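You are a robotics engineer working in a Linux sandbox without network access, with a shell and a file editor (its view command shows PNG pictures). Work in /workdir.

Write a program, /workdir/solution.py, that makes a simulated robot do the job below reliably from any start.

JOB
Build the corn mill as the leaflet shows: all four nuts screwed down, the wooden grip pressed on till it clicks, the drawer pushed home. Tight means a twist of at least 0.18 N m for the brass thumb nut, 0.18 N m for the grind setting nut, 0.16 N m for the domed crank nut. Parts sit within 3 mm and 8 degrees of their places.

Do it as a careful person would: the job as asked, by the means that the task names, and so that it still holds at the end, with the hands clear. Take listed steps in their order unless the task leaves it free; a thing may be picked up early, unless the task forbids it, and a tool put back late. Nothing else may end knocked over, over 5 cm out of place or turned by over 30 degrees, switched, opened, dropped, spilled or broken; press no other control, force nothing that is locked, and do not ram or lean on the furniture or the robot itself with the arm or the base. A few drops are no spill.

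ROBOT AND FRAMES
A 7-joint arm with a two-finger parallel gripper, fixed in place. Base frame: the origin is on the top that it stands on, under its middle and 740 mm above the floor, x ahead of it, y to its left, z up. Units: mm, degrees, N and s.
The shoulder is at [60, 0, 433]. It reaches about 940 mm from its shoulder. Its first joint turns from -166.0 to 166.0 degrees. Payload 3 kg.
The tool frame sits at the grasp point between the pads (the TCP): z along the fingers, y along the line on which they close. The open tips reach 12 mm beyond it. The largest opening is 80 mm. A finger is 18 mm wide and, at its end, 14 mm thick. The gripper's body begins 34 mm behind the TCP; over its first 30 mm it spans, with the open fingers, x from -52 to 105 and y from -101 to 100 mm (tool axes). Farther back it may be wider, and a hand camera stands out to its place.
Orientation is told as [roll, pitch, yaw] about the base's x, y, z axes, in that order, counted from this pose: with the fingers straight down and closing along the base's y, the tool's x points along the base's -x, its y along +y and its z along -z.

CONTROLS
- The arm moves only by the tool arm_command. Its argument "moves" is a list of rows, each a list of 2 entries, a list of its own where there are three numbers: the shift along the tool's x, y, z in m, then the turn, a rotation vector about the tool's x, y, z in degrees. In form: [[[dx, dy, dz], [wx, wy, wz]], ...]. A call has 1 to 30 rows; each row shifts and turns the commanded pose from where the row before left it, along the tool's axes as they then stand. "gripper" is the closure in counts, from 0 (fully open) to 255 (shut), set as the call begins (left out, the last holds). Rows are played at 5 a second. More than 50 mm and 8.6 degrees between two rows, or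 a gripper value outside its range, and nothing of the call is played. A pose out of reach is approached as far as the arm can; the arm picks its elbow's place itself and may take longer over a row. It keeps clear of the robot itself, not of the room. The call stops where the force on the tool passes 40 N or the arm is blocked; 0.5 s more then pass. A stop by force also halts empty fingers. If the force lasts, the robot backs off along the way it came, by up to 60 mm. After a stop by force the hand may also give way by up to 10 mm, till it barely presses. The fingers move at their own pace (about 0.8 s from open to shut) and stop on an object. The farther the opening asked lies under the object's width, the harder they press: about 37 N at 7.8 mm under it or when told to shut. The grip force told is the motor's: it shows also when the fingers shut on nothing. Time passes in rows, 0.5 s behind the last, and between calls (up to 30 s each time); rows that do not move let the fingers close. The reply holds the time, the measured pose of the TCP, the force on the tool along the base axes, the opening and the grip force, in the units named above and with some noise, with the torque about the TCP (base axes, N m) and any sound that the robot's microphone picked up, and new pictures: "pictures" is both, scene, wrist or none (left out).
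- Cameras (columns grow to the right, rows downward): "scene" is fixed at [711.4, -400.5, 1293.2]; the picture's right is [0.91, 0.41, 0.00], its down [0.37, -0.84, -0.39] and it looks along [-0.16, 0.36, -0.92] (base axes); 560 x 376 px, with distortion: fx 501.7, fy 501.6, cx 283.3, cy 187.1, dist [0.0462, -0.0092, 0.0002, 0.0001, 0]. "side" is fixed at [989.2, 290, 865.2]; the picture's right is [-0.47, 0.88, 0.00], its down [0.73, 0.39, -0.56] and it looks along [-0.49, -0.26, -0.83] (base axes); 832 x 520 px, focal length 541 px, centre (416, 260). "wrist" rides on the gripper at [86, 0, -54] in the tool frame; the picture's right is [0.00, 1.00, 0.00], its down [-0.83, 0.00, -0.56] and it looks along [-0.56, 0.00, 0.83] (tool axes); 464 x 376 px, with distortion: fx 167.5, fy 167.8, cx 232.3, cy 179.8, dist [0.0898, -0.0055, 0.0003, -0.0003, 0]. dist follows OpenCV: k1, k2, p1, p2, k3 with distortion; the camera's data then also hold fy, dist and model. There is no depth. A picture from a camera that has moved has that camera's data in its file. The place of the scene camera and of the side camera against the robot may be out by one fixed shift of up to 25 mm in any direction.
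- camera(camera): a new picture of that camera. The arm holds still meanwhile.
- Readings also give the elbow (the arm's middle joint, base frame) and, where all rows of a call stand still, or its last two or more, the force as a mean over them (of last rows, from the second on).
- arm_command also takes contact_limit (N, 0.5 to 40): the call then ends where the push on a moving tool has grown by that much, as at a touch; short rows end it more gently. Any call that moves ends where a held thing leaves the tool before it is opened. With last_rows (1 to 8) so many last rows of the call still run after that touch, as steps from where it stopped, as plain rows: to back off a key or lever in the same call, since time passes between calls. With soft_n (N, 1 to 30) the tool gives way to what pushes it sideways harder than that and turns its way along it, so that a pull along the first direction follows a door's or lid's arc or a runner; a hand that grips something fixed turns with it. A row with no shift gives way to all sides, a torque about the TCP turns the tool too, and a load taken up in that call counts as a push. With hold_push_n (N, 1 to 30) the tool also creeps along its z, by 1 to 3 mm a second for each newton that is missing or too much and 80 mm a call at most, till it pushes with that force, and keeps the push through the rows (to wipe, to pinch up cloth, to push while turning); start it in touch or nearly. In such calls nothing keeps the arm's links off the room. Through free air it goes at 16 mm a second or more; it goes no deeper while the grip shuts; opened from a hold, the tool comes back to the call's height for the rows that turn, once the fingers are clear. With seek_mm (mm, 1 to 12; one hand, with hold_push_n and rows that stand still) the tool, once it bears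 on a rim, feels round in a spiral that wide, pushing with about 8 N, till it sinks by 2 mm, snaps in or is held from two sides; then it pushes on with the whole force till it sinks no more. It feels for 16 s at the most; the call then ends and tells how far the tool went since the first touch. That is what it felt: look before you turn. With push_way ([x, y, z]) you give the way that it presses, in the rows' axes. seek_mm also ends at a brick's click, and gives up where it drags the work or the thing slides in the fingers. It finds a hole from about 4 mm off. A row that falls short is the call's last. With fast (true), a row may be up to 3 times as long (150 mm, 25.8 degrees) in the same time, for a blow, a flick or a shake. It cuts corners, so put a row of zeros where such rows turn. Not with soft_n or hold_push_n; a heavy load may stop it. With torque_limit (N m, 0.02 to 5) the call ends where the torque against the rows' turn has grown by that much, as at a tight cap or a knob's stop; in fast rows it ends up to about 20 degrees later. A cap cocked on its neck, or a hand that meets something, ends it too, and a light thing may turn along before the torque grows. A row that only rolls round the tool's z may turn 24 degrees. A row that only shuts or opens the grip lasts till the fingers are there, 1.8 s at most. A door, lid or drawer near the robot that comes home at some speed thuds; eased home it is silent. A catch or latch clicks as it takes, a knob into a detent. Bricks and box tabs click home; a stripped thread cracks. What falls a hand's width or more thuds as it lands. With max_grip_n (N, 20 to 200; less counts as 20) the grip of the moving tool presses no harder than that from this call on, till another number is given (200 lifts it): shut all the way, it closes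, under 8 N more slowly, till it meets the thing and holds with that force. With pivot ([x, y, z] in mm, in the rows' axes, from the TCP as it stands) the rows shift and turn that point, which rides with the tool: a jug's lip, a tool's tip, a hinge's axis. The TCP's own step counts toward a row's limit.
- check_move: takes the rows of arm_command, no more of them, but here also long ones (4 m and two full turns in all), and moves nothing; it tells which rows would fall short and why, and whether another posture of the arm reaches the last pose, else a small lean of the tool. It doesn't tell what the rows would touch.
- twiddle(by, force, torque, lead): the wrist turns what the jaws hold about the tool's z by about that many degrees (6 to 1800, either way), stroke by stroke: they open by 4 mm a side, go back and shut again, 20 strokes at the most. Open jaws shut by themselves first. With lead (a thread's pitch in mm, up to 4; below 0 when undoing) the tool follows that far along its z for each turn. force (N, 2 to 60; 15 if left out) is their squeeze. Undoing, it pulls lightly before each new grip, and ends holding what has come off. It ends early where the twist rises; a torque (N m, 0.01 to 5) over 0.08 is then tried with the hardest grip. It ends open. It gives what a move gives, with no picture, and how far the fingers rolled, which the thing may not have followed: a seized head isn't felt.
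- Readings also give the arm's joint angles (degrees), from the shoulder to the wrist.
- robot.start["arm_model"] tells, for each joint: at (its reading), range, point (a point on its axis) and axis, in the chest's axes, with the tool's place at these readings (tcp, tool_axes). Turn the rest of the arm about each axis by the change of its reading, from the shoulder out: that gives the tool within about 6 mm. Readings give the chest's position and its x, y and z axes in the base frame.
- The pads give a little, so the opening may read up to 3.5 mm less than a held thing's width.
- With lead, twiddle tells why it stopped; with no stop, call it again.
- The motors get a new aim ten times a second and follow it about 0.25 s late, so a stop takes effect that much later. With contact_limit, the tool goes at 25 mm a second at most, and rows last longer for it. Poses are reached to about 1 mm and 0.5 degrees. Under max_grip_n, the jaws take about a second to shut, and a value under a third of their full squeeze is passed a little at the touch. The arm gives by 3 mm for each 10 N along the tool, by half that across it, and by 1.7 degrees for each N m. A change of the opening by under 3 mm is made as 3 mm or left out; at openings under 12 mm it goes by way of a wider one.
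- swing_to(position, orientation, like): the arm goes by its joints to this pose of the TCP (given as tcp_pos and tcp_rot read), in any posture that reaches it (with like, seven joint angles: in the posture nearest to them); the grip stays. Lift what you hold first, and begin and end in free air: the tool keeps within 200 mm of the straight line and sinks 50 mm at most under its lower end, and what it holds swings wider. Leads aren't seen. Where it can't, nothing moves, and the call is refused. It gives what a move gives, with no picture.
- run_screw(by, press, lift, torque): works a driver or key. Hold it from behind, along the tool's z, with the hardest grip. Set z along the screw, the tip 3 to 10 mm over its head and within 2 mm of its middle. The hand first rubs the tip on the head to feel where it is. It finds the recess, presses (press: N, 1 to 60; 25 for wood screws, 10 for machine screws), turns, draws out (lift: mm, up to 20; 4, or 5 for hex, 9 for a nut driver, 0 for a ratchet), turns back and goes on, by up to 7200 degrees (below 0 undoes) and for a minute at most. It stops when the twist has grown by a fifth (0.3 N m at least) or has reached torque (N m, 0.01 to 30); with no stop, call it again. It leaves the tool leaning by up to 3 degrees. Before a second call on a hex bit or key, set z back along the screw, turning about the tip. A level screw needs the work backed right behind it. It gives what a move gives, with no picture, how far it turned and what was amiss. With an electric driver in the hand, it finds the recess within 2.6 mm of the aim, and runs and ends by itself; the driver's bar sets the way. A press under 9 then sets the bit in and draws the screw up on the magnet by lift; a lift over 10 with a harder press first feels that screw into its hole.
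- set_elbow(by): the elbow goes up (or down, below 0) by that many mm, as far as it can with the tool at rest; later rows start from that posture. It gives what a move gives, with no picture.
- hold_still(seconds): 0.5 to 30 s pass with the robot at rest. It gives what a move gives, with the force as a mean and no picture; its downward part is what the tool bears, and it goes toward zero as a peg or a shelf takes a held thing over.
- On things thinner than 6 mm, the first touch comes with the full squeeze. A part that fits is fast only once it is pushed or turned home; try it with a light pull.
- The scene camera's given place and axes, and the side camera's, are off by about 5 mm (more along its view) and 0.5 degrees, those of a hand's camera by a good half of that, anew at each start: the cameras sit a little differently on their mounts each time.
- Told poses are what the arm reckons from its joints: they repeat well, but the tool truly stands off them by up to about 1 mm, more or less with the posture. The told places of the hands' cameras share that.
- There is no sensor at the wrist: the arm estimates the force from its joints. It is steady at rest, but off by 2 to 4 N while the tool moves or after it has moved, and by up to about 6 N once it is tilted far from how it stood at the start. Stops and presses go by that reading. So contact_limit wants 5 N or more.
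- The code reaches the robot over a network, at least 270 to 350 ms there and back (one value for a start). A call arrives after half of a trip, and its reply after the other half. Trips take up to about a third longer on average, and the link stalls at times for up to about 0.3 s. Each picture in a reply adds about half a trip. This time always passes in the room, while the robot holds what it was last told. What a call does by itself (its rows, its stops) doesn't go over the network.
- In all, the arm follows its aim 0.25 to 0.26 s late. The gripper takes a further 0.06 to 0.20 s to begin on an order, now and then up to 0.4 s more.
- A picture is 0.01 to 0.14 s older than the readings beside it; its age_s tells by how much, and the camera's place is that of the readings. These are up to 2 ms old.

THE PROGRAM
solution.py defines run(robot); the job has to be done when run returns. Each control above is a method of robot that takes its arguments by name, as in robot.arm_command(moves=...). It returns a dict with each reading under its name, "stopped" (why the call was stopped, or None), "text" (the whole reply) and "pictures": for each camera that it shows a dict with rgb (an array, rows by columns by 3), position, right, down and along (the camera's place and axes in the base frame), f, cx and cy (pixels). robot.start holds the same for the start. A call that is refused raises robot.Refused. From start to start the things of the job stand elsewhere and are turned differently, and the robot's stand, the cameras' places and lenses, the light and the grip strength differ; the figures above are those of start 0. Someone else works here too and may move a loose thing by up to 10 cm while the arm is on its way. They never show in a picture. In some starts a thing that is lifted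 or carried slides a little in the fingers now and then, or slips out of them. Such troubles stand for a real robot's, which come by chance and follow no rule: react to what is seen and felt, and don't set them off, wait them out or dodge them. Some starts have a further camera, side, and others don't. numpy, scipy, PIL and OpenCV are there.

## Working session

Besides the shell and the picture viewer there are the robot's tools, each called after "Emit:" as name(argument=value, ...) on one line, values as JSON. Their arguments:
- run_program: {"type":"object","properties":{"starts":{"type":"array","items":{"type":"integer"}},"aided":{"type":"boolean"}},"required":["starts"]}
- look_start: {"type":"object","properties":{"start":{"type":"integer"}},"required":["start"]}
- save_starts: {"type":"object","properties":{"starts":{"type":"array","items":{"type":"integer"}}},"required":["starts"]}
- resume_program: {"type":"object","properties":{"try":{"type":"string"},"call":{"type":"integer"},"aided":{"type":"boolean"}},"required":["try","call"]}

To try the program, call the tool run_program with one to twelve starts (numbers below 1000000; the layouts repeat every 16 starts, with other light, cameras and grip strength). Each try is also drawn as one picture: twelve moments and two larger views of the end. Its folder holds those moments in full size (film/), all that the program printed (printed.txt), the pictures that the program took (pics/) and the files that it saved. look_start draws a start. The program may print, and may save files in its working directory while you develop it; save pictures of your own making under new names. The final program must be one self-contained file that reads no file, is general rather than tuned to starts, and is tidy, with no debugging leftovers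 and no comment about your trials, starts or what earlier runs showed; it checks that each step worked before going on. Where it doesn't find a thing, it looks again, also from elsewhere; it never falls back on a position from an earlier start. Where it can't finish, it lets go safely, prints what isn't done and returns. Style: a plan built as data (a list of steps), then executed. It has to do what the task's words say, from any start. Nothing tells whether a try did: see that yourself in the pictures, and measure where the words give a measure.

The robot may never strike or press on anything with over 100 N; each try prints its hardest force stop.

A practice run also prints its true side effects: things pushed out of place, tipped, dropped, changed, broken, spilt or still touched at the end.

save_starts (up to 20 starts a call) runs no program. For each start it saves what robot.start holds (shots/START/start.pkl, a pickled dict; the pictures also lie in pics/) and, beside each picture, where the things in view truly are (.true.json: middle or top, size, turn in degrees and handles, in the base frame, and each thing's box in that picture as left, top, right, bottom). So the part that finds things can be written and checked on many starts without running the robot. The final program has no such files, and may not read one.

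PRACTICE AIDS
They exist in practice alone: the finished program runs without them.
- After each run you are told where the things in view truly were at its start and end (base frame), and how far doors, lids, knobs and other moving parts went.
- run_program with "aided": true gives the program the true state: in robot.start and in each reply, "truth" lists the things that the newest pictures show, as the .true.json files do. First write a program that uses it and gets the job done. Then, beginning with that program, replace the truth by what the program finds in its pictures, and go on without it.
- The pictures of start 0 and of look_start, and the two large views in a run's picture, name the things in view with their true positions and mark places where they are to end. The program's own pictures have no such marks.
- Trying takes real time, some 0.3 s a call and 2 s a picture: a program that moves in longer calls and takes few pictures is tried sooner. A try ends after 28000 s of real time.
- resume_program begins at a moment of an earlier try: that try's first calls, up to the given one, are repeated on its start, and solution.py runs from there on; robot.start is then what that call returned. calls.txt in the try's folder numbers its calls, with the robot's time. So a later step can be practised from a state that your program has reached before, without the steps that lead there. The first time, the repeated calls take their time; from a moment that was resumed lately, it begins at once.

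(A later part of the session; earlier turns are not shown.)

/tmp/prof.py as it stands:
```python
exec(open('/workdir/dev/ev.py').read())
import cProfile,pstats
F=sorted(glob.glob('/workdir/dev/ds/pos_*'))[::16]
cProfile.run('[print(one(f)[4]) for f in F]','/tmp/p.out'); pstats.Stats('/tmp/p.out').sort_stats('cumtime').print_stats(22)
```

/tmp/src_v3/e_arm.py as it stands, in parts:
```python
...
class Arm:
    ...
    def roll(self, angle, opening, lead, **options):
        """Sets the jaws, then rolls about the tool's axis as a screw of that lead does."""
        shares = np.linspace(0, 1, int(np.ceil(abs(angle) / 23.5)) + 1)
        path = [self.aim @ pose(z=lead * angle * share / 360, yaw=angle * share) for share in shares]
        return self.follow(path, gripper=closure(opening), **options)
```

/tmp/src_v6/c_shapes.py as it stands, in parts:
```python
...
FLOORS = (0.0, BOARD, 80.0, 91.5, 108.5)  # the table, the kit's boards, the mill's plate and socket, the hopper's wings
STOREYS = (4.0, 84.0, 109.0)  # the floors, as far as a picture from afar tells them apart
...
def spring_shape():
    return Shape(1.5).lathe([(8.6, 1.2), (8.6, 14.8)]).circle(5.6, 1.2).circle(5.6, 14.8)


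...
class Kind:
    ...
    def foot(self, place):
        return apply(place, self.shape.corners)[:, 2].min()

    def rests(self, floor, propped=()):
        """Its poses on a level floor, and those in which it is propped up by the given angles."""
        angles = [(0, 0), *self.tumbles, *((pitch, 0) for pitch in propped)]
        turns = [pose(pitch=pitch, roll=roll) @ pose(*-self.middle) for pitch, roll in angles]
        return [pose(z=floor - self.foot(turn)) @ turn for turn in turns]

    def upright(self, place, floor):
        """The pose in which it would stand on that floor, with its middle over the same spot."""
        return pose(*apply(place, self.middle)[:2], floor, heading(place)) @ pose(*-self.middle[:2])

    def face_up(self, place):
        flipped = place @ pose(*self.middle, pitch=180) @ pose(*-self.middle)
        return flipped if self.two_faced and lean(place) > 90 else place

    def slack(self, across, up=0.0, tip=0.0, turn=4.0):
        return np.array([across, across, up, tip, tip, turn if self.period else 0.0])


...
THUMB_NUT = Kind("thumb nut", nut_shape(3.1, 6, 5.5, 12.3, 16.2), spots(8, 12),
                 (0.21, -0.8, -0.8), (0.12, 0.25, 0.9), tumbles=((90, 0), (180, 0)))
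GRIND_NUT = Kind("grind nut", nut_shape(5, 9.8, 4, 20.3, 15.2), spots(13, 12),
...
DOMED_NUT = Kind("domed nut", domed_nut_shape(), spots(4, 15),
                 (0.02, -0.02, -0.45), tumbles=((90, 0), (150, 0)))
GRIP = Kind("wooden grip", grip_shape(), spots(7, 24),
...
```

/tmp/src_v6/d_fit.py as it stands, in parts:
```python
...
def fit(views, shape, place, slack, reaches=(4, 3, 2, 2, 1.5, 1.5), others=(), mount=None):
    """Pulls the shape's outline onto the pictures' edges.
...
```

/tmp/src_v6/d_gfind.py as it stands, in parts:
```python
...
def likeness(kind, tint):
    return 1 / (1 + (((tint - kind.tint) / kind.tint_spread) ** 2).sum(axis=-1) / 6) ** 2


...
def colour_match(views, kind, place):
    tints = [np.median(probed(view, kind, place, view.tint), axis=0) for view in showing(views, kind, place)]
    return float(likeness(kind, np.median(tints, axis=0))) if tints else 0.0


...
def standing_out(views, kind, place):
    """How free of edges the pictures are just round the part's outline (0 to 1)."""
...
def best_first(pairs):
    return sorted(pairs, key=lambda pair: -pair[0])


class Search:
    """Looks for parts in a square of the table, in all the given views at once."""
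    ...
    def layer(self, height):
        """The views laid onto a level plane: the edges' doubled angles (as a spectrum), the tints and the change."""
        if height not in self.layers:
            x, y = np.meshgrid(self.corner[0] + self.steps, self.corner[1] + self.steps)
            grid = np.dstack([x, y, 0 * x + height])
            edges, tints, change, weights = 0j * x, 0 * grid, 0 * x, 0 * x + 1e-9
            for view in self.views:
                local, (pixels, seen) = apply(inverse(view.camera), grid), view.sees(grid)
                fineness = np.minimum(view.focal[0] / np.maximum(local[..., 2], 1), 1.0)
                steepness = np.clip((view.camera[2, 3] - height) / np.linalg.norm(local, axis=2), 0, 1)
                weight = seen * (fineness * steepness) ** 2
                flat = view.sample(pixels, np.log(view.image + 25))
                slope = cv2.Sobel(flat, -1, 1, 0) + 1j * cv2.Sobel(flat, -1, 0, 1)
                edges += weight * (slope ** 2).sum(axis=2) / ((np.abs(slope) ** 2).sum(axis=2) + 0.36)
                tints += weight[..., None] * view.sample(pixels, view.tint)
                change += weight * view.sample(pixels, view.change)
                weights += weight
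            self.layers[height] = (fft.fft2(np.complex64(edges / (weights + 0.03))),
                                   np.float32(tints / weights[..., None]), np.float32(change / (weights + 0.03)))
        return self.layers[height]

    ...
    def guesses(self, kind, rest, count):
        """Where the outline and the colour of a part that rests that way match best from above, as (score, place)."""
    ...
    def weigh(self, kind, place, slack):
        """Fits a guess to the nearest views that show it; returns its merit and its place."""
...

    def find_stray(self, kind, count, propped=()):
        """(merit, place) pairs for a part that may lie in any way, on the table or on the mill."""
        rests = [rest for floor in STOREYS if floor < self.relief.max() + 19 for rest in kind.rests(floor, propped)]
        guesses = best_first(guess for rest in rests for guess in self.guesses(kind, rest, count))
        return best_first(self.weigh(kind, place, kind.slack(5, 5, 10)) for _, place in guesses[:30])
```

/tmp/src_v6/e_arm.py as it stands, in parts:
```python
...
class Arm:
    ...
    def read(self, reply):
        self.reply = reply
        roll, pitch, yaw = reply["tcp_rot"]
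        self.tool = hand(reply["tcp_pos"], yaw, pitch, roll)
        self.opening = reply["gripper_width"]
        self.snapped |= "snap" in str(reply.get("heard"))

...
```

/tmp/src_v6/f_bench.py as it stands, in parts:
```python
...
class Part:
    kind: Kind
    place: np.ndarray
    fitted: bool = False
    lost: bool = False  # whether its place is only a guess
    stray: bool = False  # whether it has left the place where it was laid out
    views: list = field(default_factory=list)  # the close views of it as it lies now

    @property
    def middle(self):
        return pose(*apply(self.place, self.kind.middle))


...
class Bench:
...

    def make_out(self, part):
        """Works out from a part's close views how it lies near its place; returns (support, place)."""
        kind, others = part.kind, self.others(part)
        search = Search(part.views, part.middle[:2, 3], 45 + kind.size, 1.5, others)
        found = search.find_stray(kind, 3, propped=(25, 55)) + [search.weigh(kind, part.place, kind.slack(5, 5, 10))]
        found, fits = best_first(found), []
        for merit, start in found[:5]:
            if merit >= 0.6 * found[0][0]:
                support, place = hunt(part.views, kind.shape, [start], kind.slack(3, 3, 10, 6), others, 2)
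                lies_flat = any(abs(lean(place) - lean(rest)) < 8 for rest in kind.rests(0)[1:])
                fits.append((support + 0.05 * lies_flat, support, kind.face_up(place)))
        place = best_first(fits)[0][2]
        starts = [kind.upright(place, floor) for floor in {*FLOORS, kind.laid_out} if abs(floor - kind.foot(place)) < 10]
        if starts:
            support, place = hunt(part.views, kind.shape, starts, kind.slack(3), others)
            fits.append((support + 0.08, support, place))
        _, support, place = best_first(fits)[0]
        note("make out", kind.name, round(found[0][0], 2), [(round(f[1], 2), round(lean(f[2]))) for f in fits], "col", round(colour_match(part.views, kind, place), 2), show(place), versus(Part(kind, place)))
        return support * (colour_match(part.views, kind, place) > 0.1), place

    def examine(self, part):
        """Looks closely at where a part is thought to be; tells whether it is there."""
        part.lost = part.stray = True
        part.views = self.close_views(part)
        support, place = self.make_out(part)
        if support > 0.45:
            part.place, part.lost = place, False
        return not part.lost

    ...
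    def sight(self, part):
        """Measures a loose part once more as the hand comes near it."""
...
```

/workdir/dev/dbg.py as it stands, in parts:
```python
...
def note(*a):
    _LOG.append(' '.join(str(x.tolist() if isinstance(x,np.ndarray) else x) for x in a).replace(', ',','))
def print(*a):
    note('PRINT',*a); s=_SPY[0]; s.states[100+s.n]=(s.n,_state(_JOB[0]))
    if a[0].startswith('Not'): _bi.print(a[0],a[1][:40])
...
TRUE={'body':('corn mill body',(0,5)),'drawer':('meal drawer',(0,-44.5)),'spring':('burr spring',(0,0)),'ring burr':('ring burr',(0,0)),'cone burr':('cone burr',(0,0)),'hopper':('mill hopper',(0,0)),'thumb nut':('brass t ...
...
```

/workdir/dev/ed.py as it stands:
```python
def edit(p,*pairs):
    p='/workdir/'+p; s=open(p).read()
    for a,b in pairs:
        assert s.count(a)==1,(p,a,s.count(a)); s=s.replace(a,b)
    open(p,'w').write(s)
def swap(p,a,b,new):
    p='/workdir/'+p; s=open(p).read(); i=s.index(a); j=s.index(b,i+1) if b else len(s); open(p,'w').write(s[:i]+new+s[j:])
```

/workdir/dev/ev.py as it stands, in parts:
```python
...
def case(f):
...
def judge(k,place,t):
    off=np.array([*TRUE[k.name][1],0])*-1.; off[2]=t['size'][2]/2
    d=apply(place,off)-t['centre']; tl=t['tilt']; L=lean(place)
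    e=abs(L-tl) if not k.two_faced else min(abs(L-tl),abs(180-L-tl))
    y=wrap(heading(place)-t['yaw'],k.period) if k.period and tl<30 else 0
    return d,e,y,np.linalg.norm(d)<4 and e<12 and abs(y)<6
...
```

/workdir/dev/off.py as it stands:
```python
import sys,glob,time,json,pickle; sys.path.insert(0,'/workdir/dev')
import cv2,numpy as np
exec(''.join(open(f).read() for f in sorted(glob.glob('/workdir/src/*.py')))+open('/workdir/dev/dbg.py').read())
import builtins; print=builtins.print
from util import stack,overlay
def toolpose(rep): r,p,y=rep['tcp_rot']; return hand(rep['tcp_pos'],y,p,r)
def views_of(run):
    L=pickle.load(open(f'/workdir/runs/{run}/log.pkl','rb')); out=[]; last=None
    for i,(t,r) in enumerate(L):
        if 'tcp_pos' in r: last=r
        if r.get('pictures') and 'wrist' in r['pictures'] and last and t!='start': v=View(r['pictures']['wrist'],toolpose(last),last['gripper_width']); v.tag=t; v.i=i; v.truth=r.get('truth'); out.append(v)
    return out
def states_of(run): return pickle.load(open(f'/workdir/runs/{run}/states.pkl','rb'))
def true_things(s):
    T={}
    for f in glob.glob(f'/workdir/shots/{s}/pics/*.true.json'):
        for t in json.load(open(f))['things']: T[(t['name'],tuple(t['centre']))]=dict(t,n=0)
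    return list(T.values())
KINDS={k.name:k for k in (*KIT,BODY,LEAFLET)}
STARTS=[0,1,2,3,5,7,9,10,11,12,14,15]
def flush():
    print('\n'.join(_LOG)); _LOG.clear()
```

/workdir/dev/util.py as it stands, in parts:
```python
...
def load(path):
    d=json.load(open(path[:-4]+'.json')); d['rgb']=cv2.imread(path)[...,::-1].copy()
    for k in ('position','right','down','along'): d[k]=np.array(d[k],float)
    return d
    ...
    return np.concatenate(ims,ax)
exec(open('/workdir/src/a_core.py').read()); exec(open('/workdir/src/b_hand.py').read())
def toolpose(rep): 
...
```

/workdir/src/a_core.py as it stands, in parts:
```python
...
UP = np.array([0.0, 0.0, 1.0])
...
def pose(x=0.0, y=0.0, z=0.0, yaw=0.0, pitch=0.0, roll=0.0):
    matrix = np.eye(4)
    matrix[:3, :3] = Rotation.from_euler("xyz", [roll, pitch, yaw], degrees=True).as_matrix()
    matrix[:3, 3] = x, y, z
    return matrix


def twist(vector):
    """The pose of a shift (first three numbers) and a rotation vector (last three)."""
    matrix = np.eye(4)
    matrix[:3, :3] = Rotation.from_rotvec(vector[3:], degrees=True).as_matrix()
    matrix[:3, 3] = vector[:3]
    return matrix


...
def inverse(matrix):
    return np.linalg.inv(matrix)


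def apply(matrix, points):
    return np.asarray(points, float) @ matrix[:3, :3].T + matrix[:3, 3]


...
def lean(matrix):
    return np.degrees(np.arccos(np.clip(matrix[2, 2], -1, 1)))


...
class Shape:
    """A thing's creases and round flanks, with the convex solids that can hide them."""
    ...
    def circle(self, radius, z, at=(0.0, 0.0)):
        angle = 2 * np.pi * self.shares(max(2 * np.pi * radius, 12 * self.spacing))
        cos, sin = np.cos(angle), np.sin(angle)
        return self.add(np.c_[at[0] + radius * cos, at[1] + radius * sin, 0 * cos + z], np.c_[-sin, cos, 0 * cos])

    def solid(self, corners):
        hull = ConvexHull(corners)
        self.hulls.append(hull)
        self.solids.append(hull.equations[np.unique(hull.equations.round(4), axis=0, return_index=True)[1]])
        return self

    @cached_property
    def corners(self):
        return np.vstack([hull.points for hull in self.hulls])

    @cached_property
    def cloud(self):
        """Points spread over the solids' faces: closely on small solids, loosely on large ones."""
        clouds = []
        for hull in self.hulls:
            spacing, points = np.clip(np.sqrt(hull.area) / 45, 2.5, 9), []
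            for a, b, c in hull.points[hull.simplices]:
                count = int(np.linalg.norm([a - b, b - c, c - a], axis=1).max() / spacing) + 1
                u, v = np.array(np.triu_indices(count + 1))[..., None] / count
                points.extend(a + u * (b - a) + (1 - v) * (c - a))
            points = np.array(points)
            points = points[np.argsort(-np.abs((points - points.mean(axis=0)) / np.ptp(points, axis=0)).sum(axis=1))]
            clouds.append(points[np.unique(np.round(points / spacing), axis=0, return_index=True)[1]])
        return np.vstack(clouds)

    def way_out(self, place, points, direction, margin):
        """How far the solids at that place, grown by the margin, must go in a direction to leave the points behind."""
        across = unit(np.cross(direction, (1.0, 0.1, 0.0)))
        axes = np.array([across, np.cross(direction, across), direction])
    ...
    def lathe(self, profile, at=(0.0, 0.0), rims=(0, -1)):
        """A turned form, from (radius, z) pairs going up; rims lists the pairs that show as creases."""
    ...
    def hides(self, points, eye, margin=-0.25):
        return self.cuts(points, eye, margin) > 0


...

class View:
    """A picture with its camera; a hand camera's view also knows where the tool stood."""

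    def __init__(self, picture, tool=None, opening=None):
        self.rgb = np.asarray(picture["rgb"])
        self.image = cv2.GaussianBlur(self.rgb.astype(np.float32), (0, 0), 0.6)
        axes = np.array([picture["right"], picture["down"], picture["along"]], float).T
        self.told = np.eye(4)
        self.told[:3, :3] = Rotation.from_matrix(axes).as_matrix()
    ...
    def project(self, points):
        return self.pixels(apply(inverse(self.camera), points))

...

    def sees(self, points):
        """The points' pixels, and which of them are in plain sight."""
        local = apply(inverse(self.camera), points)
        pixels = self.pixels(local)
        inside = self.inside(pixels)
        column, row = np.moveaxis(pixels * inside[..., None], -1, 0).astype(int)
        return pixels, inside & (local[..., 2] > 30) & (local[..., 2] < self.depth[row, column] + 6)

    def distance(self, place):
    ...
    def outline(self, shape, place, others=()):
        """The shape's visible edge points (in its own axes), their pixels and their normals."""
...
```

View /workdir/dev/t.png

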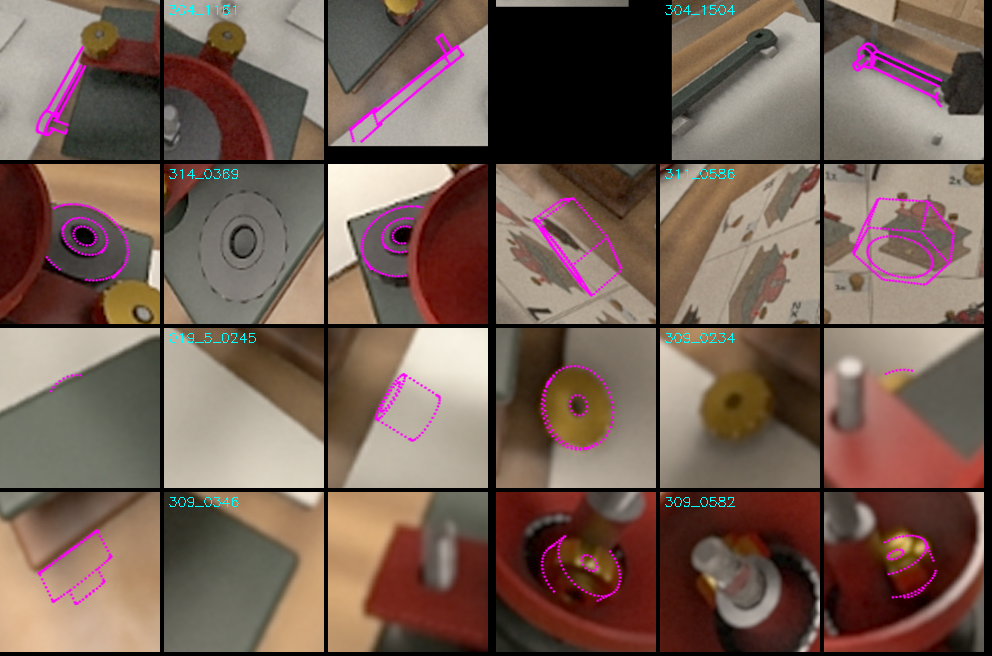

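```bash
cd /workdir && python3 - <<'E'
import sys; sys.path.insert(0,'dev')
from ed import *
edit('src/a_core.py',('''    @cached_property
    def bounds(self):''','''    @cached_property
    def aspects(self):
        """Directions from all round; for each, a sample of the edge points and tangents that show, and their count."""
        steps = np.arange(300) + 0.5
        directions = Rotation.from_euler("yz", np.c_[np.arccos(1 - steps / 150), 2.4 * steps]).apply(UP)
        aspects = []
        for eye in self.middle + 160 * directions:
            points, tangents = self.edges(eye)
            shown = np.flatnonzero(~self.hides(points, eye))
            sample = shown[(np.arange(64) * len(shown)) // 64]
            aspects.append((points[sample], tangents[sample], len(shown)))
        return directions, *(np.float32(column) for column in zip(*aspects))

    @cached_property
    def bounds(self):'''),
('''    @cached_property
    def cloud(self):''','''    @cached_property
    def middle(self):
        return (self.corners.min(axis=0) + self.corners.max(axis=0)) / 2

    @cached_property
    def cloud(self):'''),
('''    @cached_property
    def calm(self):
        """Near 1 where the picture is plain, near 0 on edges."""
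        logs = np.log(self.image + 25)
        return 1 / (1 + (cv2.Sobel(logs, -1, 1, 0) ** 2 + cv2.Sobel(logs, -1, 0, 1) ** 2).sum(axis=2) / 0.36)
''','''    @cached_property
    def calm(self):
        """Near 1 where the picture is plain, near 0 on edges."""
        return 1 - np.abs(edge_field(np.log(self.image + 25)))

    def edge_maps(self, spread):
        """For each of twelve directions, how clear an edge runs that way within the spread of each pixel."""
        edges = edge_field(np.log(self.image + 25), 0.1)
        turns = np.angle(-edges) - np.arange(12, dtype=np.float32)[:, None, None] * np.float32(np.pi / 6)
        maps = np.array([cv2.GaussianBlur(cv2.dilate(image, np.ones((spread, spread))), (0, 0), spread / 2)
                         for image in np.abs(edges) * np.cos(turns).clip(0) ** 3])
        return maps - 0.6 * maps.mean(axis=0)
'''),
('''class View:''','''def edge_field(image, faint=0.36):
    """The edges as complex numbers: their clarity (0 to 1), at twice the angle of their normals."""
    slope = cv2.Sobel(image, -1, 1, 0) + 1j * cv2.Sobel(image, -1, 0, 1)
    return (slope ** 2).sum(axis=2) / ((np.abs(slope) ** 2).sum(axis=2) + faint)


class View:'''))
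edit('src/c_shapes.py',('''    @cached_property
    def middle(self):
        return (self.shape.corners.min(axis=0) + self.shape.corners.max(axis=0)) / 2
''','''    @property
    def middle(self):
        return self.shape.middle
'''),
('''    return Shape(1.5).lathe([(8.6, 1.2), (8.6, 14.8)]).circle(5.6, 1.2).circle(5.6, 14.8)''',
'''    shape = Shape(1.5).lathe([(8.6, 1.2), (8.6, 14.8)]).circle(8.6, 5.7).circle(8.6, 10.3)
    return shape.circle(5.6, 1.2).circle(5.6, 14.8)'''))
edit('src/d_gfind.py',('''                flat = view.sample(pixels, np.log(view.image + 25))
                slope = cv2.Sobel(flat, -1, 1, 0) + 1j * cv2.Sobel(flat, -1, 0, 1)
                edges += weight * (slope ** 2).sum(axis=2) / ((np.abs(slope) ** 2).sum(axis=2) + 0.36)
''','''                edges += weight * edge_field(view.sample(pixels, np.log(view.image + 25)))
'''))
open('/workdir/src/d_hswarm.py','w').write('''

class Swarm:
    """Improves many guesses at a part's pose at once, by trying random changes that grow ever smaller."""

    def __init__(self, views, kind):
        self.views, self.kind, self.chance = views, kind, np.random.default_rng(0)
        self.colours = [cv2.GaussianBlur(likeness(kind, view.tint), (0, 0), 2) for view in views]
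        self.edges = {spread: [view.edge_maps(spread) for view in views] for spread in (7, 3, 1)}

    def rate(self, places, spread):
        """How much of the pictures' edges and colour each of the poses accounts for."""
        directions, points, tangents, counts = self.kind.shape.aspects
        total = 0.0
        for view, edges, colours in zip(self.views, self.edges[spread], self.colours):
            seen = np.float32(inverse(view.camera) @ places)
            turns, shifts = seen[:, :3, :3].transpose(0, 2, 1), seen[:, None, :3, 3]
            aspect = ((-(turns * shifts).sum(axis=2) - self.kind.middle) @ directions.T).argmax(axis=1)
            local, along = points[aspect] @ turns + shifts, tangents[aspect] @ turns
            x, y = np.moveaxis(along[..., :2] * local[..., 2:] - local[..., :2] * along[..., 2:], 2, 0)
            rows, columns, shown = view.cells(local)
            match = edges[np.int32(np.arctan2(y, x) * 12 / np.pi + 12.5) % 12, rows, columns] - 0.15
            total += (match * shown).mean(axis=1) * (counts[aspect] / counts.mean()) ** 0.5
            rows, columns, shown = view.cells(np.float32(self.kind.probes) @ turns + shifts)
            total += 0.2 * ((colours[rows, columns] - 0.2) * shown).mean(axis=1)
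        return total / len(self.views)

    def vary(self, places, count, step):
        """Each pose followed by others that are shifted, and turned about its middle, by about that many mm."""
        extent = np.ptp(self.kind.shape.corners, axis=0)
        steps = self.chance.normal(size=(len(places), count, 6)) * self.chance.random((len(places), count, 6)) * step
        steps[:, 0] = 0
        steps = steps.reshape(-1, 6)
        changes = np.tile(np.eye(4), (len(steps), 1, 1))
        changes[:, :3, :3] = Rotation.from_rotvec(3 * steps[:, 3:] / np.sqrt(extent @ extent - extent ** 2)).as_matrix()
        changes[:, :3, 3] = steps[:, :3] + self.kind.middle
        return np.repeat(places, count, axis=0) @ changes @ pose(*-self.kind.middle)

    def settle(self, places):
        """The best poses that the guesses lead to, each of them taken in all its quarter turns."""
        turns = [twist(np.r_[self.kind.middle, turn]) @ pose(*-self.kind.middle)
                 for turn in Rotation.create_group("O").as_rotvec(degrees=True)]
        places = np.array([place @ turn for place in places for turn in turns])
        for kept, spread, steps in ((300, 7, (12, 9)), (100, 7, (12, 7, 5)), (50, 3, (7, 4, 3, 2)), (12, 1, (2, 1, 0.6))):
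            places, count = places[np.argsort(-self.rate(places, spread))[:kept]], 3600 // kept
            for step in steps:
                trials = self.vary(places, count, step)
                places = trials[self.rate(trials, spread).reshape(-1, count).argmax(axis=1) + count * np.arange(len(places))]
        return best_first(zip(self.rate(places, 1), places))
''')
edit('src/a_core.py',('''    def sees(self, points):
        """The points' pixels, and which of them are in plain sight."""
        local = apply(inverse(self.camera), points)
        pixels = self.pixels(local)
        inside = self.inside(pixels)
        column, row = np.moveaxis(pixels * inside[..., None], -1, 0).astype(int)
        return pixels, inside & (local[..., 2] > 30) & (local[..., 2] < self.depth[row, column] + 6)
''','''    def cells(self, local):
        """The rows and columns of points given in the camera's axes, and which of them are in plain sight."""
        pixels = self.pixels(local)
        inside = self.inside(pixels)
        columns, rows = np.moveaxis(pixels * inside[..., None] + 0.5, -1, 0).astype(int)
        return rows, columns, inside & (local[..., 2] > 30) & (local[..., 2] < self.depth[rows, columns] + 6)

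    def sees(self, points):
        """The points' pixels, and which of them are in plain sight."""
        return self.project(points), self.cells(apply(inverse(self.camera), points))[2]
'''))
swap('src/f_bench.py','    def make_out(','    def examine(','''    def make_out(self, part):
        """Works out from a part's close views how it lies near its place; returns (support, place)."""
        kind, others = part.kind, self.others(part)
        search = Search(part.views, part.middle[:2, 3], 45 + kind.size, max(kind.size / 45, 1.5), others)
        swarm = Swarm(part.views, kind)
        score, place = swarm.settle([part.place, *(place for _, place in search.stray_guesses(kind, 3)[:24])])[0]
        place, support, _ = fit(part.views, kind.shape, kind.face_up(place), kind.slack(2, 2, 5), (2, 2, 1.5, 1.5), others)
        note("E", round(support, 2), round(swarm.rate(place[None], 1)[0], 2))
        return score, place

''')
swap('src/d_gfind.py','    def find_stray(',None,'''    def stray_guesses(self, kind, count):
        """Guesses for a part that may lie in any way, on the table or on the mill, the best first."""
        rests = [rest for floor in STOREYS if floor < self.relief.max() + 19 for rest in kind.rests(floor)]
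        return best_first(guess for rest in rests for guess in self.guesses(kind, rest, count))

    def find_stray(self, kind, count):
        return best_first(self.weigh(kind, place, kind.slack(5, 5, 10)) for _, place in self.stray_guesses(kind, count)[:30])
''')
edit('dev/ev.py',("    if t:\n        d,e","    t=t or ([m for m in D['mine'] if judge(k,place,m)[3]]+[None])[0]\n    if t and not('neg_thumb' in f and t['foot_top_z'][0]==109):\n        d,e"))
E
python3 /tmp/prof.py | cut -c1-130 | grep -v "^$" | head -30
```

```text
ok  pos_cone_019_1_0282 cone burr s0.26 d[0,0,-1] tilt 0/0 y0 foot 0 0.57 0.25
BAD pos_crank_023_305_0907 crank s0.40 d[12,-13,-1] tilt 92/89 y0 foot 5 0.51 0.35
BAD pos_domed_023_307_0499 domed nut s0.28 d[1,1,-3] tilt 0/169 y0 foot 8 0.56 0.28
ok  pos_drawer_023_311_0061 drawer s0.52 d[0,1,0] tilt 6/7 y-0 foot 0 0.63 0.5
ok  pos_hopper_019_9_0119 hopper s0.62 d[0,-1,1] tilt 4/4 y-0 foot 5 0.71 0.59
ok  pos_ring_020_107_0091 ring burr s0.49 d[1,0,-1] tilt 0/1 y0 foot 8 0.73 0.46
ok  pos_spring_019_1_0124 spring s0.29 d[1,0,0] tilt 0/5 y0 foot 0 0.57 0.27
ok  pos_thumb_020_98_0156 thumb nut s0.43 d[0,0,-1] tilt 0/0 y0 foot 8 0.72 0.41
ok  pos_wooden_019_12_0280 wooden grip s0.30 d[1,0,0] tilt 76/73 y0 foot -11 0.56 0.28
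Mon Jan  4 06:08:45 2027    /tmp/p.out
         2086174 function calls (2085576 primitive calls) in 17.615 seconds
   Ordered by: cumulative time
   List reduced from 363 to 22 due to restriction <22>
   ncalls  tottime  percall  cumtime  percall filename:lineno(function)
        1    0.000    0.000   17.615   17.615 {built-in method builtins.exec}
        1    0.001    0.001   17.615   17.615 <string>:1(<module>)
        9    0.014    0.002   17.614    1.957 <string>:22(one)
        9    0.001    0.000   17.276    1.920 <string>:1150(make_out)
        9    0.009    0.001    9.408    1.045 <string>:804(settle)
      162    3.435    0.021    9.278    0.057 <string>:776(rate)
     1302    0.916    0.001    4.505    0.003 <string>:340(cells)
        9    0.002    0.000    3.283    0.365 <string>:771(__init__)
   103834    3.188    0.000    3.188    0.000 {method 'reduce' of 'numpy.ufunc' objects}
       81    1.580    0.020    3.106    0.038 <string>:278(edge_maps)
7744/7222    0.008    0.000    2.764    0.000 {built-in method builtins.sorted}
        9    0.000    0.000    2.764    0.307 <string>:759(stray_guesses)
    75/18    0.000    0.000    2.758    0.153 <string>:663(best_first)
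      135    0.002    0.000    2.758    0.020 <string>:762(<genexpr>)
      183    0.140    0.001    2.756    0.015 <string>:716(guesses)
     4755    0.925    0.000    2.164    0.000 <string>:225(cuts)
```

```bash
cd /workdir && python3 dev/ev.py
```

```text
## hopper ok 38 41 56 56 58 58 59 59 60 62 64 | neg 19 8
BAD pos_hopper_019_14_0078 hopper s0.14 d[1,9,-5] tilt 62/37 y0 foot -21 0.24 0.14
BAD pos_hopper_023_300_0219 hopper s0.20 d[-1,-4,-15] tilt 34/22 y0 foot 5 0.25 0.19
BAD pos_hopper_023_300_0256 hopper s0.27 d[1,-2,-14] tilt 34/21 y0 foot 5 0.32 0.24
BAD pos_hopper_023_300_0593 hopper s0.24 d[3,-5,-7] tilt 34/33 y0 foot 5 0.38 0.26
BAD pos_hopper_023_300_0706 hopper s0.19 d[1,4,-10] tilt 34/24 y0 foot 5 0.27 0.15
## drawer ok 32 38 40 45 47 48 50 50 51 52 52 52 52 52 52 53 54 54 | neg 39 39 30 30 28 28 27 27 26 26 26 26 25 24 24 24 22 21
BAD pos_drawer_023_313_0055 drawer s0.45 d[1,-1,-2] tilt 19/162 y180 foot -7 0.52 0.42
## crank ok 37 39 40 42 42 44 45 46 46 47 47 47 49 49 50 50 51 52 52 | neg 33 31 30 28 27 26 26 26 26 25 24 23 20
BAD pos_crank_023_304_1295 crank s0.44 d[1,-1,-19] tilt 0/178 y1 foot 18 0.59 0.43
BAD pos_crank_023_304_1302 crank s0.45 d[0,-1,-20] tilt 0/178 y1 foot 18 0.59 0.43
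BAD pos_crank_023_305_0907 crank s0.40 d[12,-13,-1] tilt 92/89 y0 foot 5 0.51 0.35
BAD pos_crank_023_305_1388 crank s0.57 d[0,-1,-18] tilt 0/177 y-1 foot 8 0.74 0.56
## cone burr ok 26 53 54 59 | neg 
## ring burr ok 29 38 38 38 39 39 40 40 42 43 44 44 45 45 46 46 47 49 49 51 | neg 35 34 34 32 31 30 30 29 28 26 25 24 23 23 22 20 19
BAD pos_ring_023_311_0534 ring burr s0.18 d[86,-42,5] tilt 14/81 y-29 foot 78 0.37 0.15
## grind nut ok 20 29 39 49 50 50 51 51 52 53 54 56 | neg 27
## wooden grip ok 30 33 39 42 42 | neg 16 16 15 14 13 13 10
BAD pos_wooden_019_12_0308 wooden grip s0.28 d[-6,-9,-4] tilt 76/18 y0 foot -11 0.51 0.22
## thumb nut ok 32 38 38 39 40 43 43 43 44 44 46 48 49 50 51 51 53 53 | neg 26 25 25 25 24 24 24 23 22 20 19 17 17 17 17 16 15 15 15 15 14 13
BAD pos_thumb_019_14_0144 thumb nut s0.34 d[-2,0,-2] tilt 29/12 y0 foot -5 0.73 0.28
BAD pos_thumb_023_304_0815 thumb nut s0.36 d[-3,0,-6] tilt 90/27 y0 foot 3 0.41 0.34
BAD pos_thumb_023_309_0384 thumb nut s0.14 d[3,-4,1] tilt 99/112 y0 foot 102 0.47 0.11
BAD pos_thumb_023_309_0521 thumb nut s0.14 d[-83,-26,5] tilt 99/139 y0 foot 102 0.29 0.13
## spring ok 26 29 30 33 | neg 22 19 18 18
BAD pos_spring_019_5_0052 spring s0.25 d[-14,-70,86] tilt 90/68 y0 foot -3 0.39 0.19
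BAD pos_spring_019_5_0097 spring s0.21 d[-58,-2,-2] tilt 90/17 y0 foot -3 0.21 0.18
BAD pos_spring_019_5_0175 spring s0.21 d[-2,0,5] tilt 90/41 y0 foot 77 0.38 0.14
BAD pos_spring_019_5_0205 spring s0.20 d[-2,-1,6] tilt 90/34 y0 foot 77 0.49 0.17
BAD pos_spring_019_5_0212 spring s0.19 d[-1,-1,6] tilt 90/58 y0 foot 77 0.52 0.15
BAD pos_spring_023_304_0429 spring s0.26 d[-3,-2,-6] tilt 0/26 y0 foot 8 0.47 0.17
BAD pos_spring_023_304_0467 spring s0.28 d[-1,0,-6] tilt 0/8 y0 foot 8 0.46 0.26
BAD pos_spring_023_304_0506 spring s0.28 d[-2,-4,-2] tilt 0/20 y0 foot 8 0.43 0.26
## domed nut ok  | neg 
BAD pos_domed_019_12_0129 domed nut s0.26 d[-1,1,-2] tilt 41/120 y0 foot 3 0.7 0.23
BAD pos_domed_019_12_0159 domed nut s0.24 d[0,-1,-8] tilt 0/157 y0 foot 8 0.59 0.22
BAD pos_domed_019_12_0182 domed nut s0.25 d[-2,0,-6] tilt 0/146 y0 foot 8 0.6 0.23
BAD pos_domed_022_106_0410 domed nut s0.28 d[2,-6,-13] tilt 0/78 y0 foot 8 0.43 0.24
BAD pos_domed_023_307_0477 domed nut s0.31 d[-1,-1,-1] tilt 0/171 y0 foot 0 0.55 0.27
BAD pos_domed_023_307_0499 domed nut s0.28 d[1,1,-3] tilt 0/169 y0 foot 8 0.56 0.28
202s
```

```bash
cd /workdir && python3 - <<'E'
import sys; sys.path.insert(0,'dev')
from ed import *
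swap('src/d_hswarm.py','    def vary(',None,'''    def vary(self, places, count, step, freedom):
        """Each pose followed by others that are shifted, and turned about its middle, by about that many mm."""
        extent, middle = np.ptp(self.kind.shape.corners, axis=0), self.kind.middle
        places = np.repeat(places @ pose(*middle), count, axis=0)
        steps = step * self.chance.normal(size=(len(places), 2, 3)) * self.chance.random((len(places), 2, 3))
        steps[::count] = 0
        steps[:, 1] *= 3 / np.sqrt(extent @ extent - extent ** 2)
        steps = steps @ places[:, :3, :3].transpose(0, 2, 1) * freedom
        places[:, :3, 3] += steps[:, 0]
        places[:, :3, :3] = Rotation.from_rotvec(steps[:, 1]).as_matrix() @ places[:, :3, :3]
        return places @ pose(*-middle)

    def settle(self, places, freedom=1):
        """The best poses that the guesses lead to."""
        places, stride = np.array(places), 10 + self.kind.size / 6
        for kept, spread, steps in ((300, 7, (stride, 9)), (100, 7, (stride, stride / 2, 7, 5)),
                                    (40, 3, (stride / 2, 7, 4, 3, 2)), (10, 1, (2, 1, 0.6))):
            places, count = places[np.argsort(-self.rate(places, spread))[:kept]], 3600 // kept
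            for step in steps:
                trials = self.vary(places, count, step, freedom)
                best = self.rate(trials, spread).reshape(-1, count).argmax(axis=1)
                places = trials[best + count * np.arange(len(places))]
        return places[np.argsort(-self.rate(places, 1))]

    def lying_anyhow(self, guesses):
        middle, turns = self.kind.middle, Rotation.create_group("O").as_rotvec(degrees=True)
        return self.settle([place @ twist(np.r_[middle, turn]) @ pose(*-middle) for place in guesses for turn in turns])

    def lying_flat(self, guesses, angles):
        """The best poses near the guesses in which the part lies on a level floor at that pitch and roll."""
        kind, yaws = self.kind, range(0, 360, 20)
        middles = [apply(place, kind.middle) for place in guesses]
        rests = [kind.rest(floor, *angles) for floor in {*FLOORS, kind.laid_out}]
        return self.settle([pose(*middle[:2], 0, yaw) @ rest for middle, rest, yaw in product(middles, rests, yaws)],
                           [(1, 1, 0), (0, 0, 1)])
''')
swap('src/c_shapes.py','    def rests(self','    def upright(','''    def rest(self, floor, pitch, roll):
        """Its pose at those angles on a level floor, with its middle over the origin."""
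        turned = pose(pitch=pitch, roll=roll) @ pose(*-self.middle)
        return pose(z=floor - self.foot(turned)) @ turned

''')
edit('src/c_shapes.py',('(0.12, 0.25, 0.9), tumbles=((90, 0)','(0.12, 0.25, 0.9), tumbles=((41, 0), (90, 0)'),('tumbles=((90, 0), (150, 0))','tumbles=((42, 0), (90, 0), (150, 0))'))
edit('src/d_gfind.py',('[rest for floor in STOREYS if floor < self.relief.max() + 19 for rest in kind.rests(floor)]','''[kind.rest(floor, *angles) for floor in STOREYS if floor < self.relief.max() + 19
                 for angles in ((0, 0), *kind.tumbles)]'''))
E
cat > dev/ev2.py <<'E'
exec(open('/workdir/dev/ev.py').read().split("if __name__")[0])
def feats(f):
    D,b,part,t=case(f); kind=part.kind; others=b.others(part); V=part.views
    if 'neg_thumb' in f: t=None; D['mine']=[m for m in D['mine'] if m['foot_top_z'][0]!=109]
    search = Search(V, part.middle[:2, 3], 45 + kind.size, max(kind.size / 45, 1.5), others); sw=Swarm(V,kind)
    G=[part.place, *(p for _, p in search.stray_guesses(kind, 3)[:24])]
    free=sw.lying_anyhow(G); C=[(-1,p) for p in free[:5]]
    for i,a in enumerate(((0,0),*kind.tumbles)): C+=[(i,p) for p in sw.lying_flat([*free[:3],*G[:6]],a)[:2]]
    out=[]
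    for i,p in C:
        p,s,_=fit(V,kind.shape,kind.face_up(p),kind.slack(2) if i==0 else kind.slack(2,2,5) if i<0 else kind.slack(1,1,2),(2,2,1.5,1.5),others)
        n=[len(v.outline(kind.shape,p,others)[1]) for v in V]
        ok=any(judge(kind,p,m)[3] for m in D['mine'])
        out.append(dict(i=i,p=p,s=s,r=sw.rate(p[None],1)[0],n=np.mean(n)/kind.shape.aspects[3].mean(),so=standing_out(V,kind,p),c=colour_match(V,kind,p),ok=ok,lean=lean(p),foot=kind.foot(p)))
    return dict(f=f,kind=kind.name,pos=t is not None or any(o['ok'] for o in out),C=out,tilt=t and t['tilt'])
if __name__=='__main__':
    from multiprocessing import Pool
    F=[f for f in sorted(glob.glob('/workdir/dev/ds/*.pkl')) if len(sys.argv)<2 or any(a in f for a in sys.argv[1:])]; t0=time.time()
    old={r['f']:r for r in pickle.load(open('/workdir/dev/ev2.pkl','rb'))} if len(sys.argv)>1 else {}
    with Pool(2) as p: old.update({r['f']:r for r in p.map(feats,F,1)})
    pickle.dump(list(old.values()),open('/workdir/dev/ev2.pkl','wb')); print(time.time()-t0)
E
cat > dev/ev3.py <<'E'
import pickle,sys,os,numpy as np,itertools
R=pickle.load(open('/workdir/dev/ev2.pkl','rb')); nm=lambda r:os.path.basename(r['f'])[4:-4]
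P=[r for r in R if r['pos']]; print(len(P),'no good candidate:',[nm(r) for r in P if not any(c['ok'] for c in r['C'])]); P=[r for r in P if any(c['ok'] for c in r['C'])]
def sc(c,w): return c['s']*min(c['n'],1.)**w[0]+w[1]*c['r']+w[2]*c['so']+w[3]*(c['i']==0)+w[4]*(c['i']>0)+w[5]*c['c']-.3*(c['foot']<-4)
def ev(w): return np.mean([1/(1+np.exp(-(max(sc(c,w) for c in r['C'] if c['ok'])-max([sc(c,w) for c in r['C'] if not c['ok']]+[0]))/(1+w[1])/.015)) for r in P])
if len(sys.argv)<2:
    W=sorted(itertools.product((0,.5),(0,.5,1,2),(0,.3),(.05,.1,.15,.2),(0,.05,.1),(0,.1)),key=ev,reverse=True)
    for w in W[:5]: print(w,round(ev(w),3))
    w=W[0]
else: w=eval(sys.argv[1])
sh=lambda c:f"i{c['i']} s{c['s']:.2f} r{c['r']:.2f} n{c['n']:.1f} so{c['so']:.2f} c{c['c']:.1f} L{c['lean']:.0f} f{c['foot']:.0f}"
for r in P:
    b=max(r['C'],key=lambda c:sc(c,w))
    if not b['ok']: print(nm(r),'BEST',sh(b),'| TRUE',sh(max((c for c in r['C'] if c['ok']),key=lambda c:sc(c,w))))
for k in sorted({r['kind'] for r in R}):
    B=[max(r['C'],key=lambda c:sc(c,w)) for r in R if r['kind']==k]
    print(k,'ok',sorted(round(100*sc(b,w)) for b in B if b['ok'])[:7],'bad',sorted((round(100*sc(b,w)) for b in B if not b['ok']),reverse=True)[:9])
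pickle.dump([(r['f'],0,0,max(r['C'],key=lambda c:sc(c,w))['p']) for r in R],open('/workdir/dev/ev.pkl','wb'))
E
python3 dev/ev2.py && python3 dev/ev3.py
```

```text
544.0130875110626
143 no good candidate: ['domed_019_12_0159', 'domed_022_106_0410', 'domed_023_307_0499', 'drawer_023_313_0055', 'ring_023_311_0534', 'spring_019_5_0175', 'spring_019_5_0205', 'spring_019_5_0212', 'spring_023_304_0429', 'thumb_023_309_0384']
(0.5, 0.5, 0.3, 0.05, 0.1, 0) 0.94
(0.5, 0.5, 0.3, 0.05, 0.1, 0.1) 0.939
(0.5, 1, 0.3, 0.05, 0.1, 0) 0.938
(0.5, 1, 0.3, 0.05, 0.1, 0.1) 0.936
(0.5, 0, 0.3, 0.05, 0.05, 0) 0.935
crank_023_304_1295 BEST i-1 s0.62 r0.42 n0.9 so0.71 c0.8 L179 f0 | TRUE i0 s0.42 r0.32 n1.0 so0.70 c0.8 L0 f18
domed_023_307_0477 BEST i-1 s0.57 r0.25 n1.2 so0.69 c0.6 L169 f-2 | TRUE i0 s0.42 r0.27 n0.6 so0.71 c0.5 L0 f0
spring_019_5_0097 BEST i0 s0.48 r0.16 n1.0 so0.64 c0.9 L0 f-0 | TRUE i1 s0.46 r0.11 n1.0 so0.64 c1.0 L90 f-0
thumb_023_303_0344 BEST i0 s0.69 r0.30 n0.8 so0.60 c0.5 L0 f108 | TRUE i-1 s0.61 r0.35 n1.1 so0.60 c0.5 L177 f113
thumb_023_303_0454 BEST i0 s0.67 r0.30 n0.8 so0.58 c0.5 L0 f108 | TRUE i-1 s0.61 r0.36 n1.1 so0.58 c0.7 L177 f114
cone burr ok [89, 117, 122, 125] bad []
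crank ok [98, 98, 102, 102, 102, 104, 108] bad [102, 97, 85, 83, 81, 80, 80, 76, 72]
domed nut ok [96, 101] bad [94, 90, 89, 85]
drawer ok [94, 94, 99, 104, 105, 106, 106] bad [94, 78, 77, 74, 70, 66, 64, 63, 62]
grind nut ok [87, 92, 96, 98, 106, 109, 110] bad []
hopper ok [49, 94, 101, 110, 110, 115, 115] bad [61, 52]
ring burr ok [88, 95, 98, 98, 101, 101, 101] bad [80, 79, 78, 76, 73, 72, 72, 70, 70]
spring ok [81, 81, 84, 87, 89, 97, 103] bad [81, 74, 72, 70, 69, 68, 64, 64, 62]
thumb nut ok [56, 83, 92, 93, 96, 98, 101] bad [99, 97, 87, 83, 78, 77, 76, 74, 73]
wooden grip ok [83, 89, 92, 93, 96, 104] bad [70, 67, 66, 63, 60, 59, 49]
```

```bash
cd /workdir && python3 dev/evv.py 019_12_0159 106_0410 307_0499 307_0477 304_1295 313_0055 311_0534 304_0429 n=220; python3 - <<'E'
import pickle
for r in pickle.load(open('/workdir/dev/ev2.pkl','rb')):
    if any(a in r['f'] for a in ('019_12_0159','304_1295','313_0055','019_14_0078')):
        print(r['f'][-30:],*[f"i{c['i']} s{c['s']:.2f} r{c['r']:.2f} L{c['lean']:.0f} f{c['foot']:.0f} {c['ok']:d};" for c in r['C']])
E
```

```text
/ds/pos_crank_023_304_1295.pkl i-1 s0.58 r0.42 L178 f-1 0; i-1 s0.57 r0.42 L178 f-1 0; i-1 s0.62 r0.42 L179 f0 0; i-1 s0.61 r0.42 L179 f0 0; i-1 s0.59 r0.42 L177 f-1 0; i0 s0.42 r0.32 L0 f18 1; i0 s0.42 r0.32 L0 f18 1; i1 s0.30 r0.20 L92 f8 0; i1 s0.30 r0.21 L91 f0 0; i2 s0.27 r0.19 L92 f9 0; i2 s0.28 r0.19 L92 f9 0;
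v/ds/pos_domed_019_12_0159.pkl i-1 s0.61 r0.18 L159 f-1 0; i-1 s0.61 r0.20 L157 f-1 0; i-1 s0.58 r0.19 L152 f-1 0; i-1 s0.59 r0.18 L159 f-1 0; i-1 s0.60 r0.20 L155 f-1 0; i0 s0.48 r0.16 L0 f0 0; i0 s0.45 r0.16 L0 f0 0; i1 s0.54 r0.17 L42 f1 0; i1 s0.49 r0.16 L43 f-0 0; i2 s0.52 r0.14 L91 f7 0; i2 s0.51 r0.17 L90 f0 0; i3 s0.59 r0.16 L150 f-1 0; i3 s0.59 r0.16 L150 f-1 0;
ds/pos_drawer_023_313_0055.pkl i-1 s0.52 r0.42 L162 f-1 0; i-1 s0.52 r0.42 L161 f-1 0; i-1 s0.52 r0.42 L162 f-1 0; i-1 s0.42 r0.37 L161 f-5 0; i-1 s0.39 r0.35 L163 f-4 0; i0 s0.28 r0.31 L0 f0 0; i0 s0.28 r0.31 L0 f0 0;
/ds/pos_hopper_019_14_0078.pkl i-1 s0.26 r0.14 L42 f8 1; i-1 s0.22 r0.14 L25 f6 0; i-1 s0.23 r0.15 L30 f9 0; i-1 s0.24 r0.15 L35 f5 0; i-1 s0.24 r0.14 L39 f-17 1; i0 s0.14 r0.07 L0 f14 0; i0 s0.17 r0.06 L0 f8 0;
```

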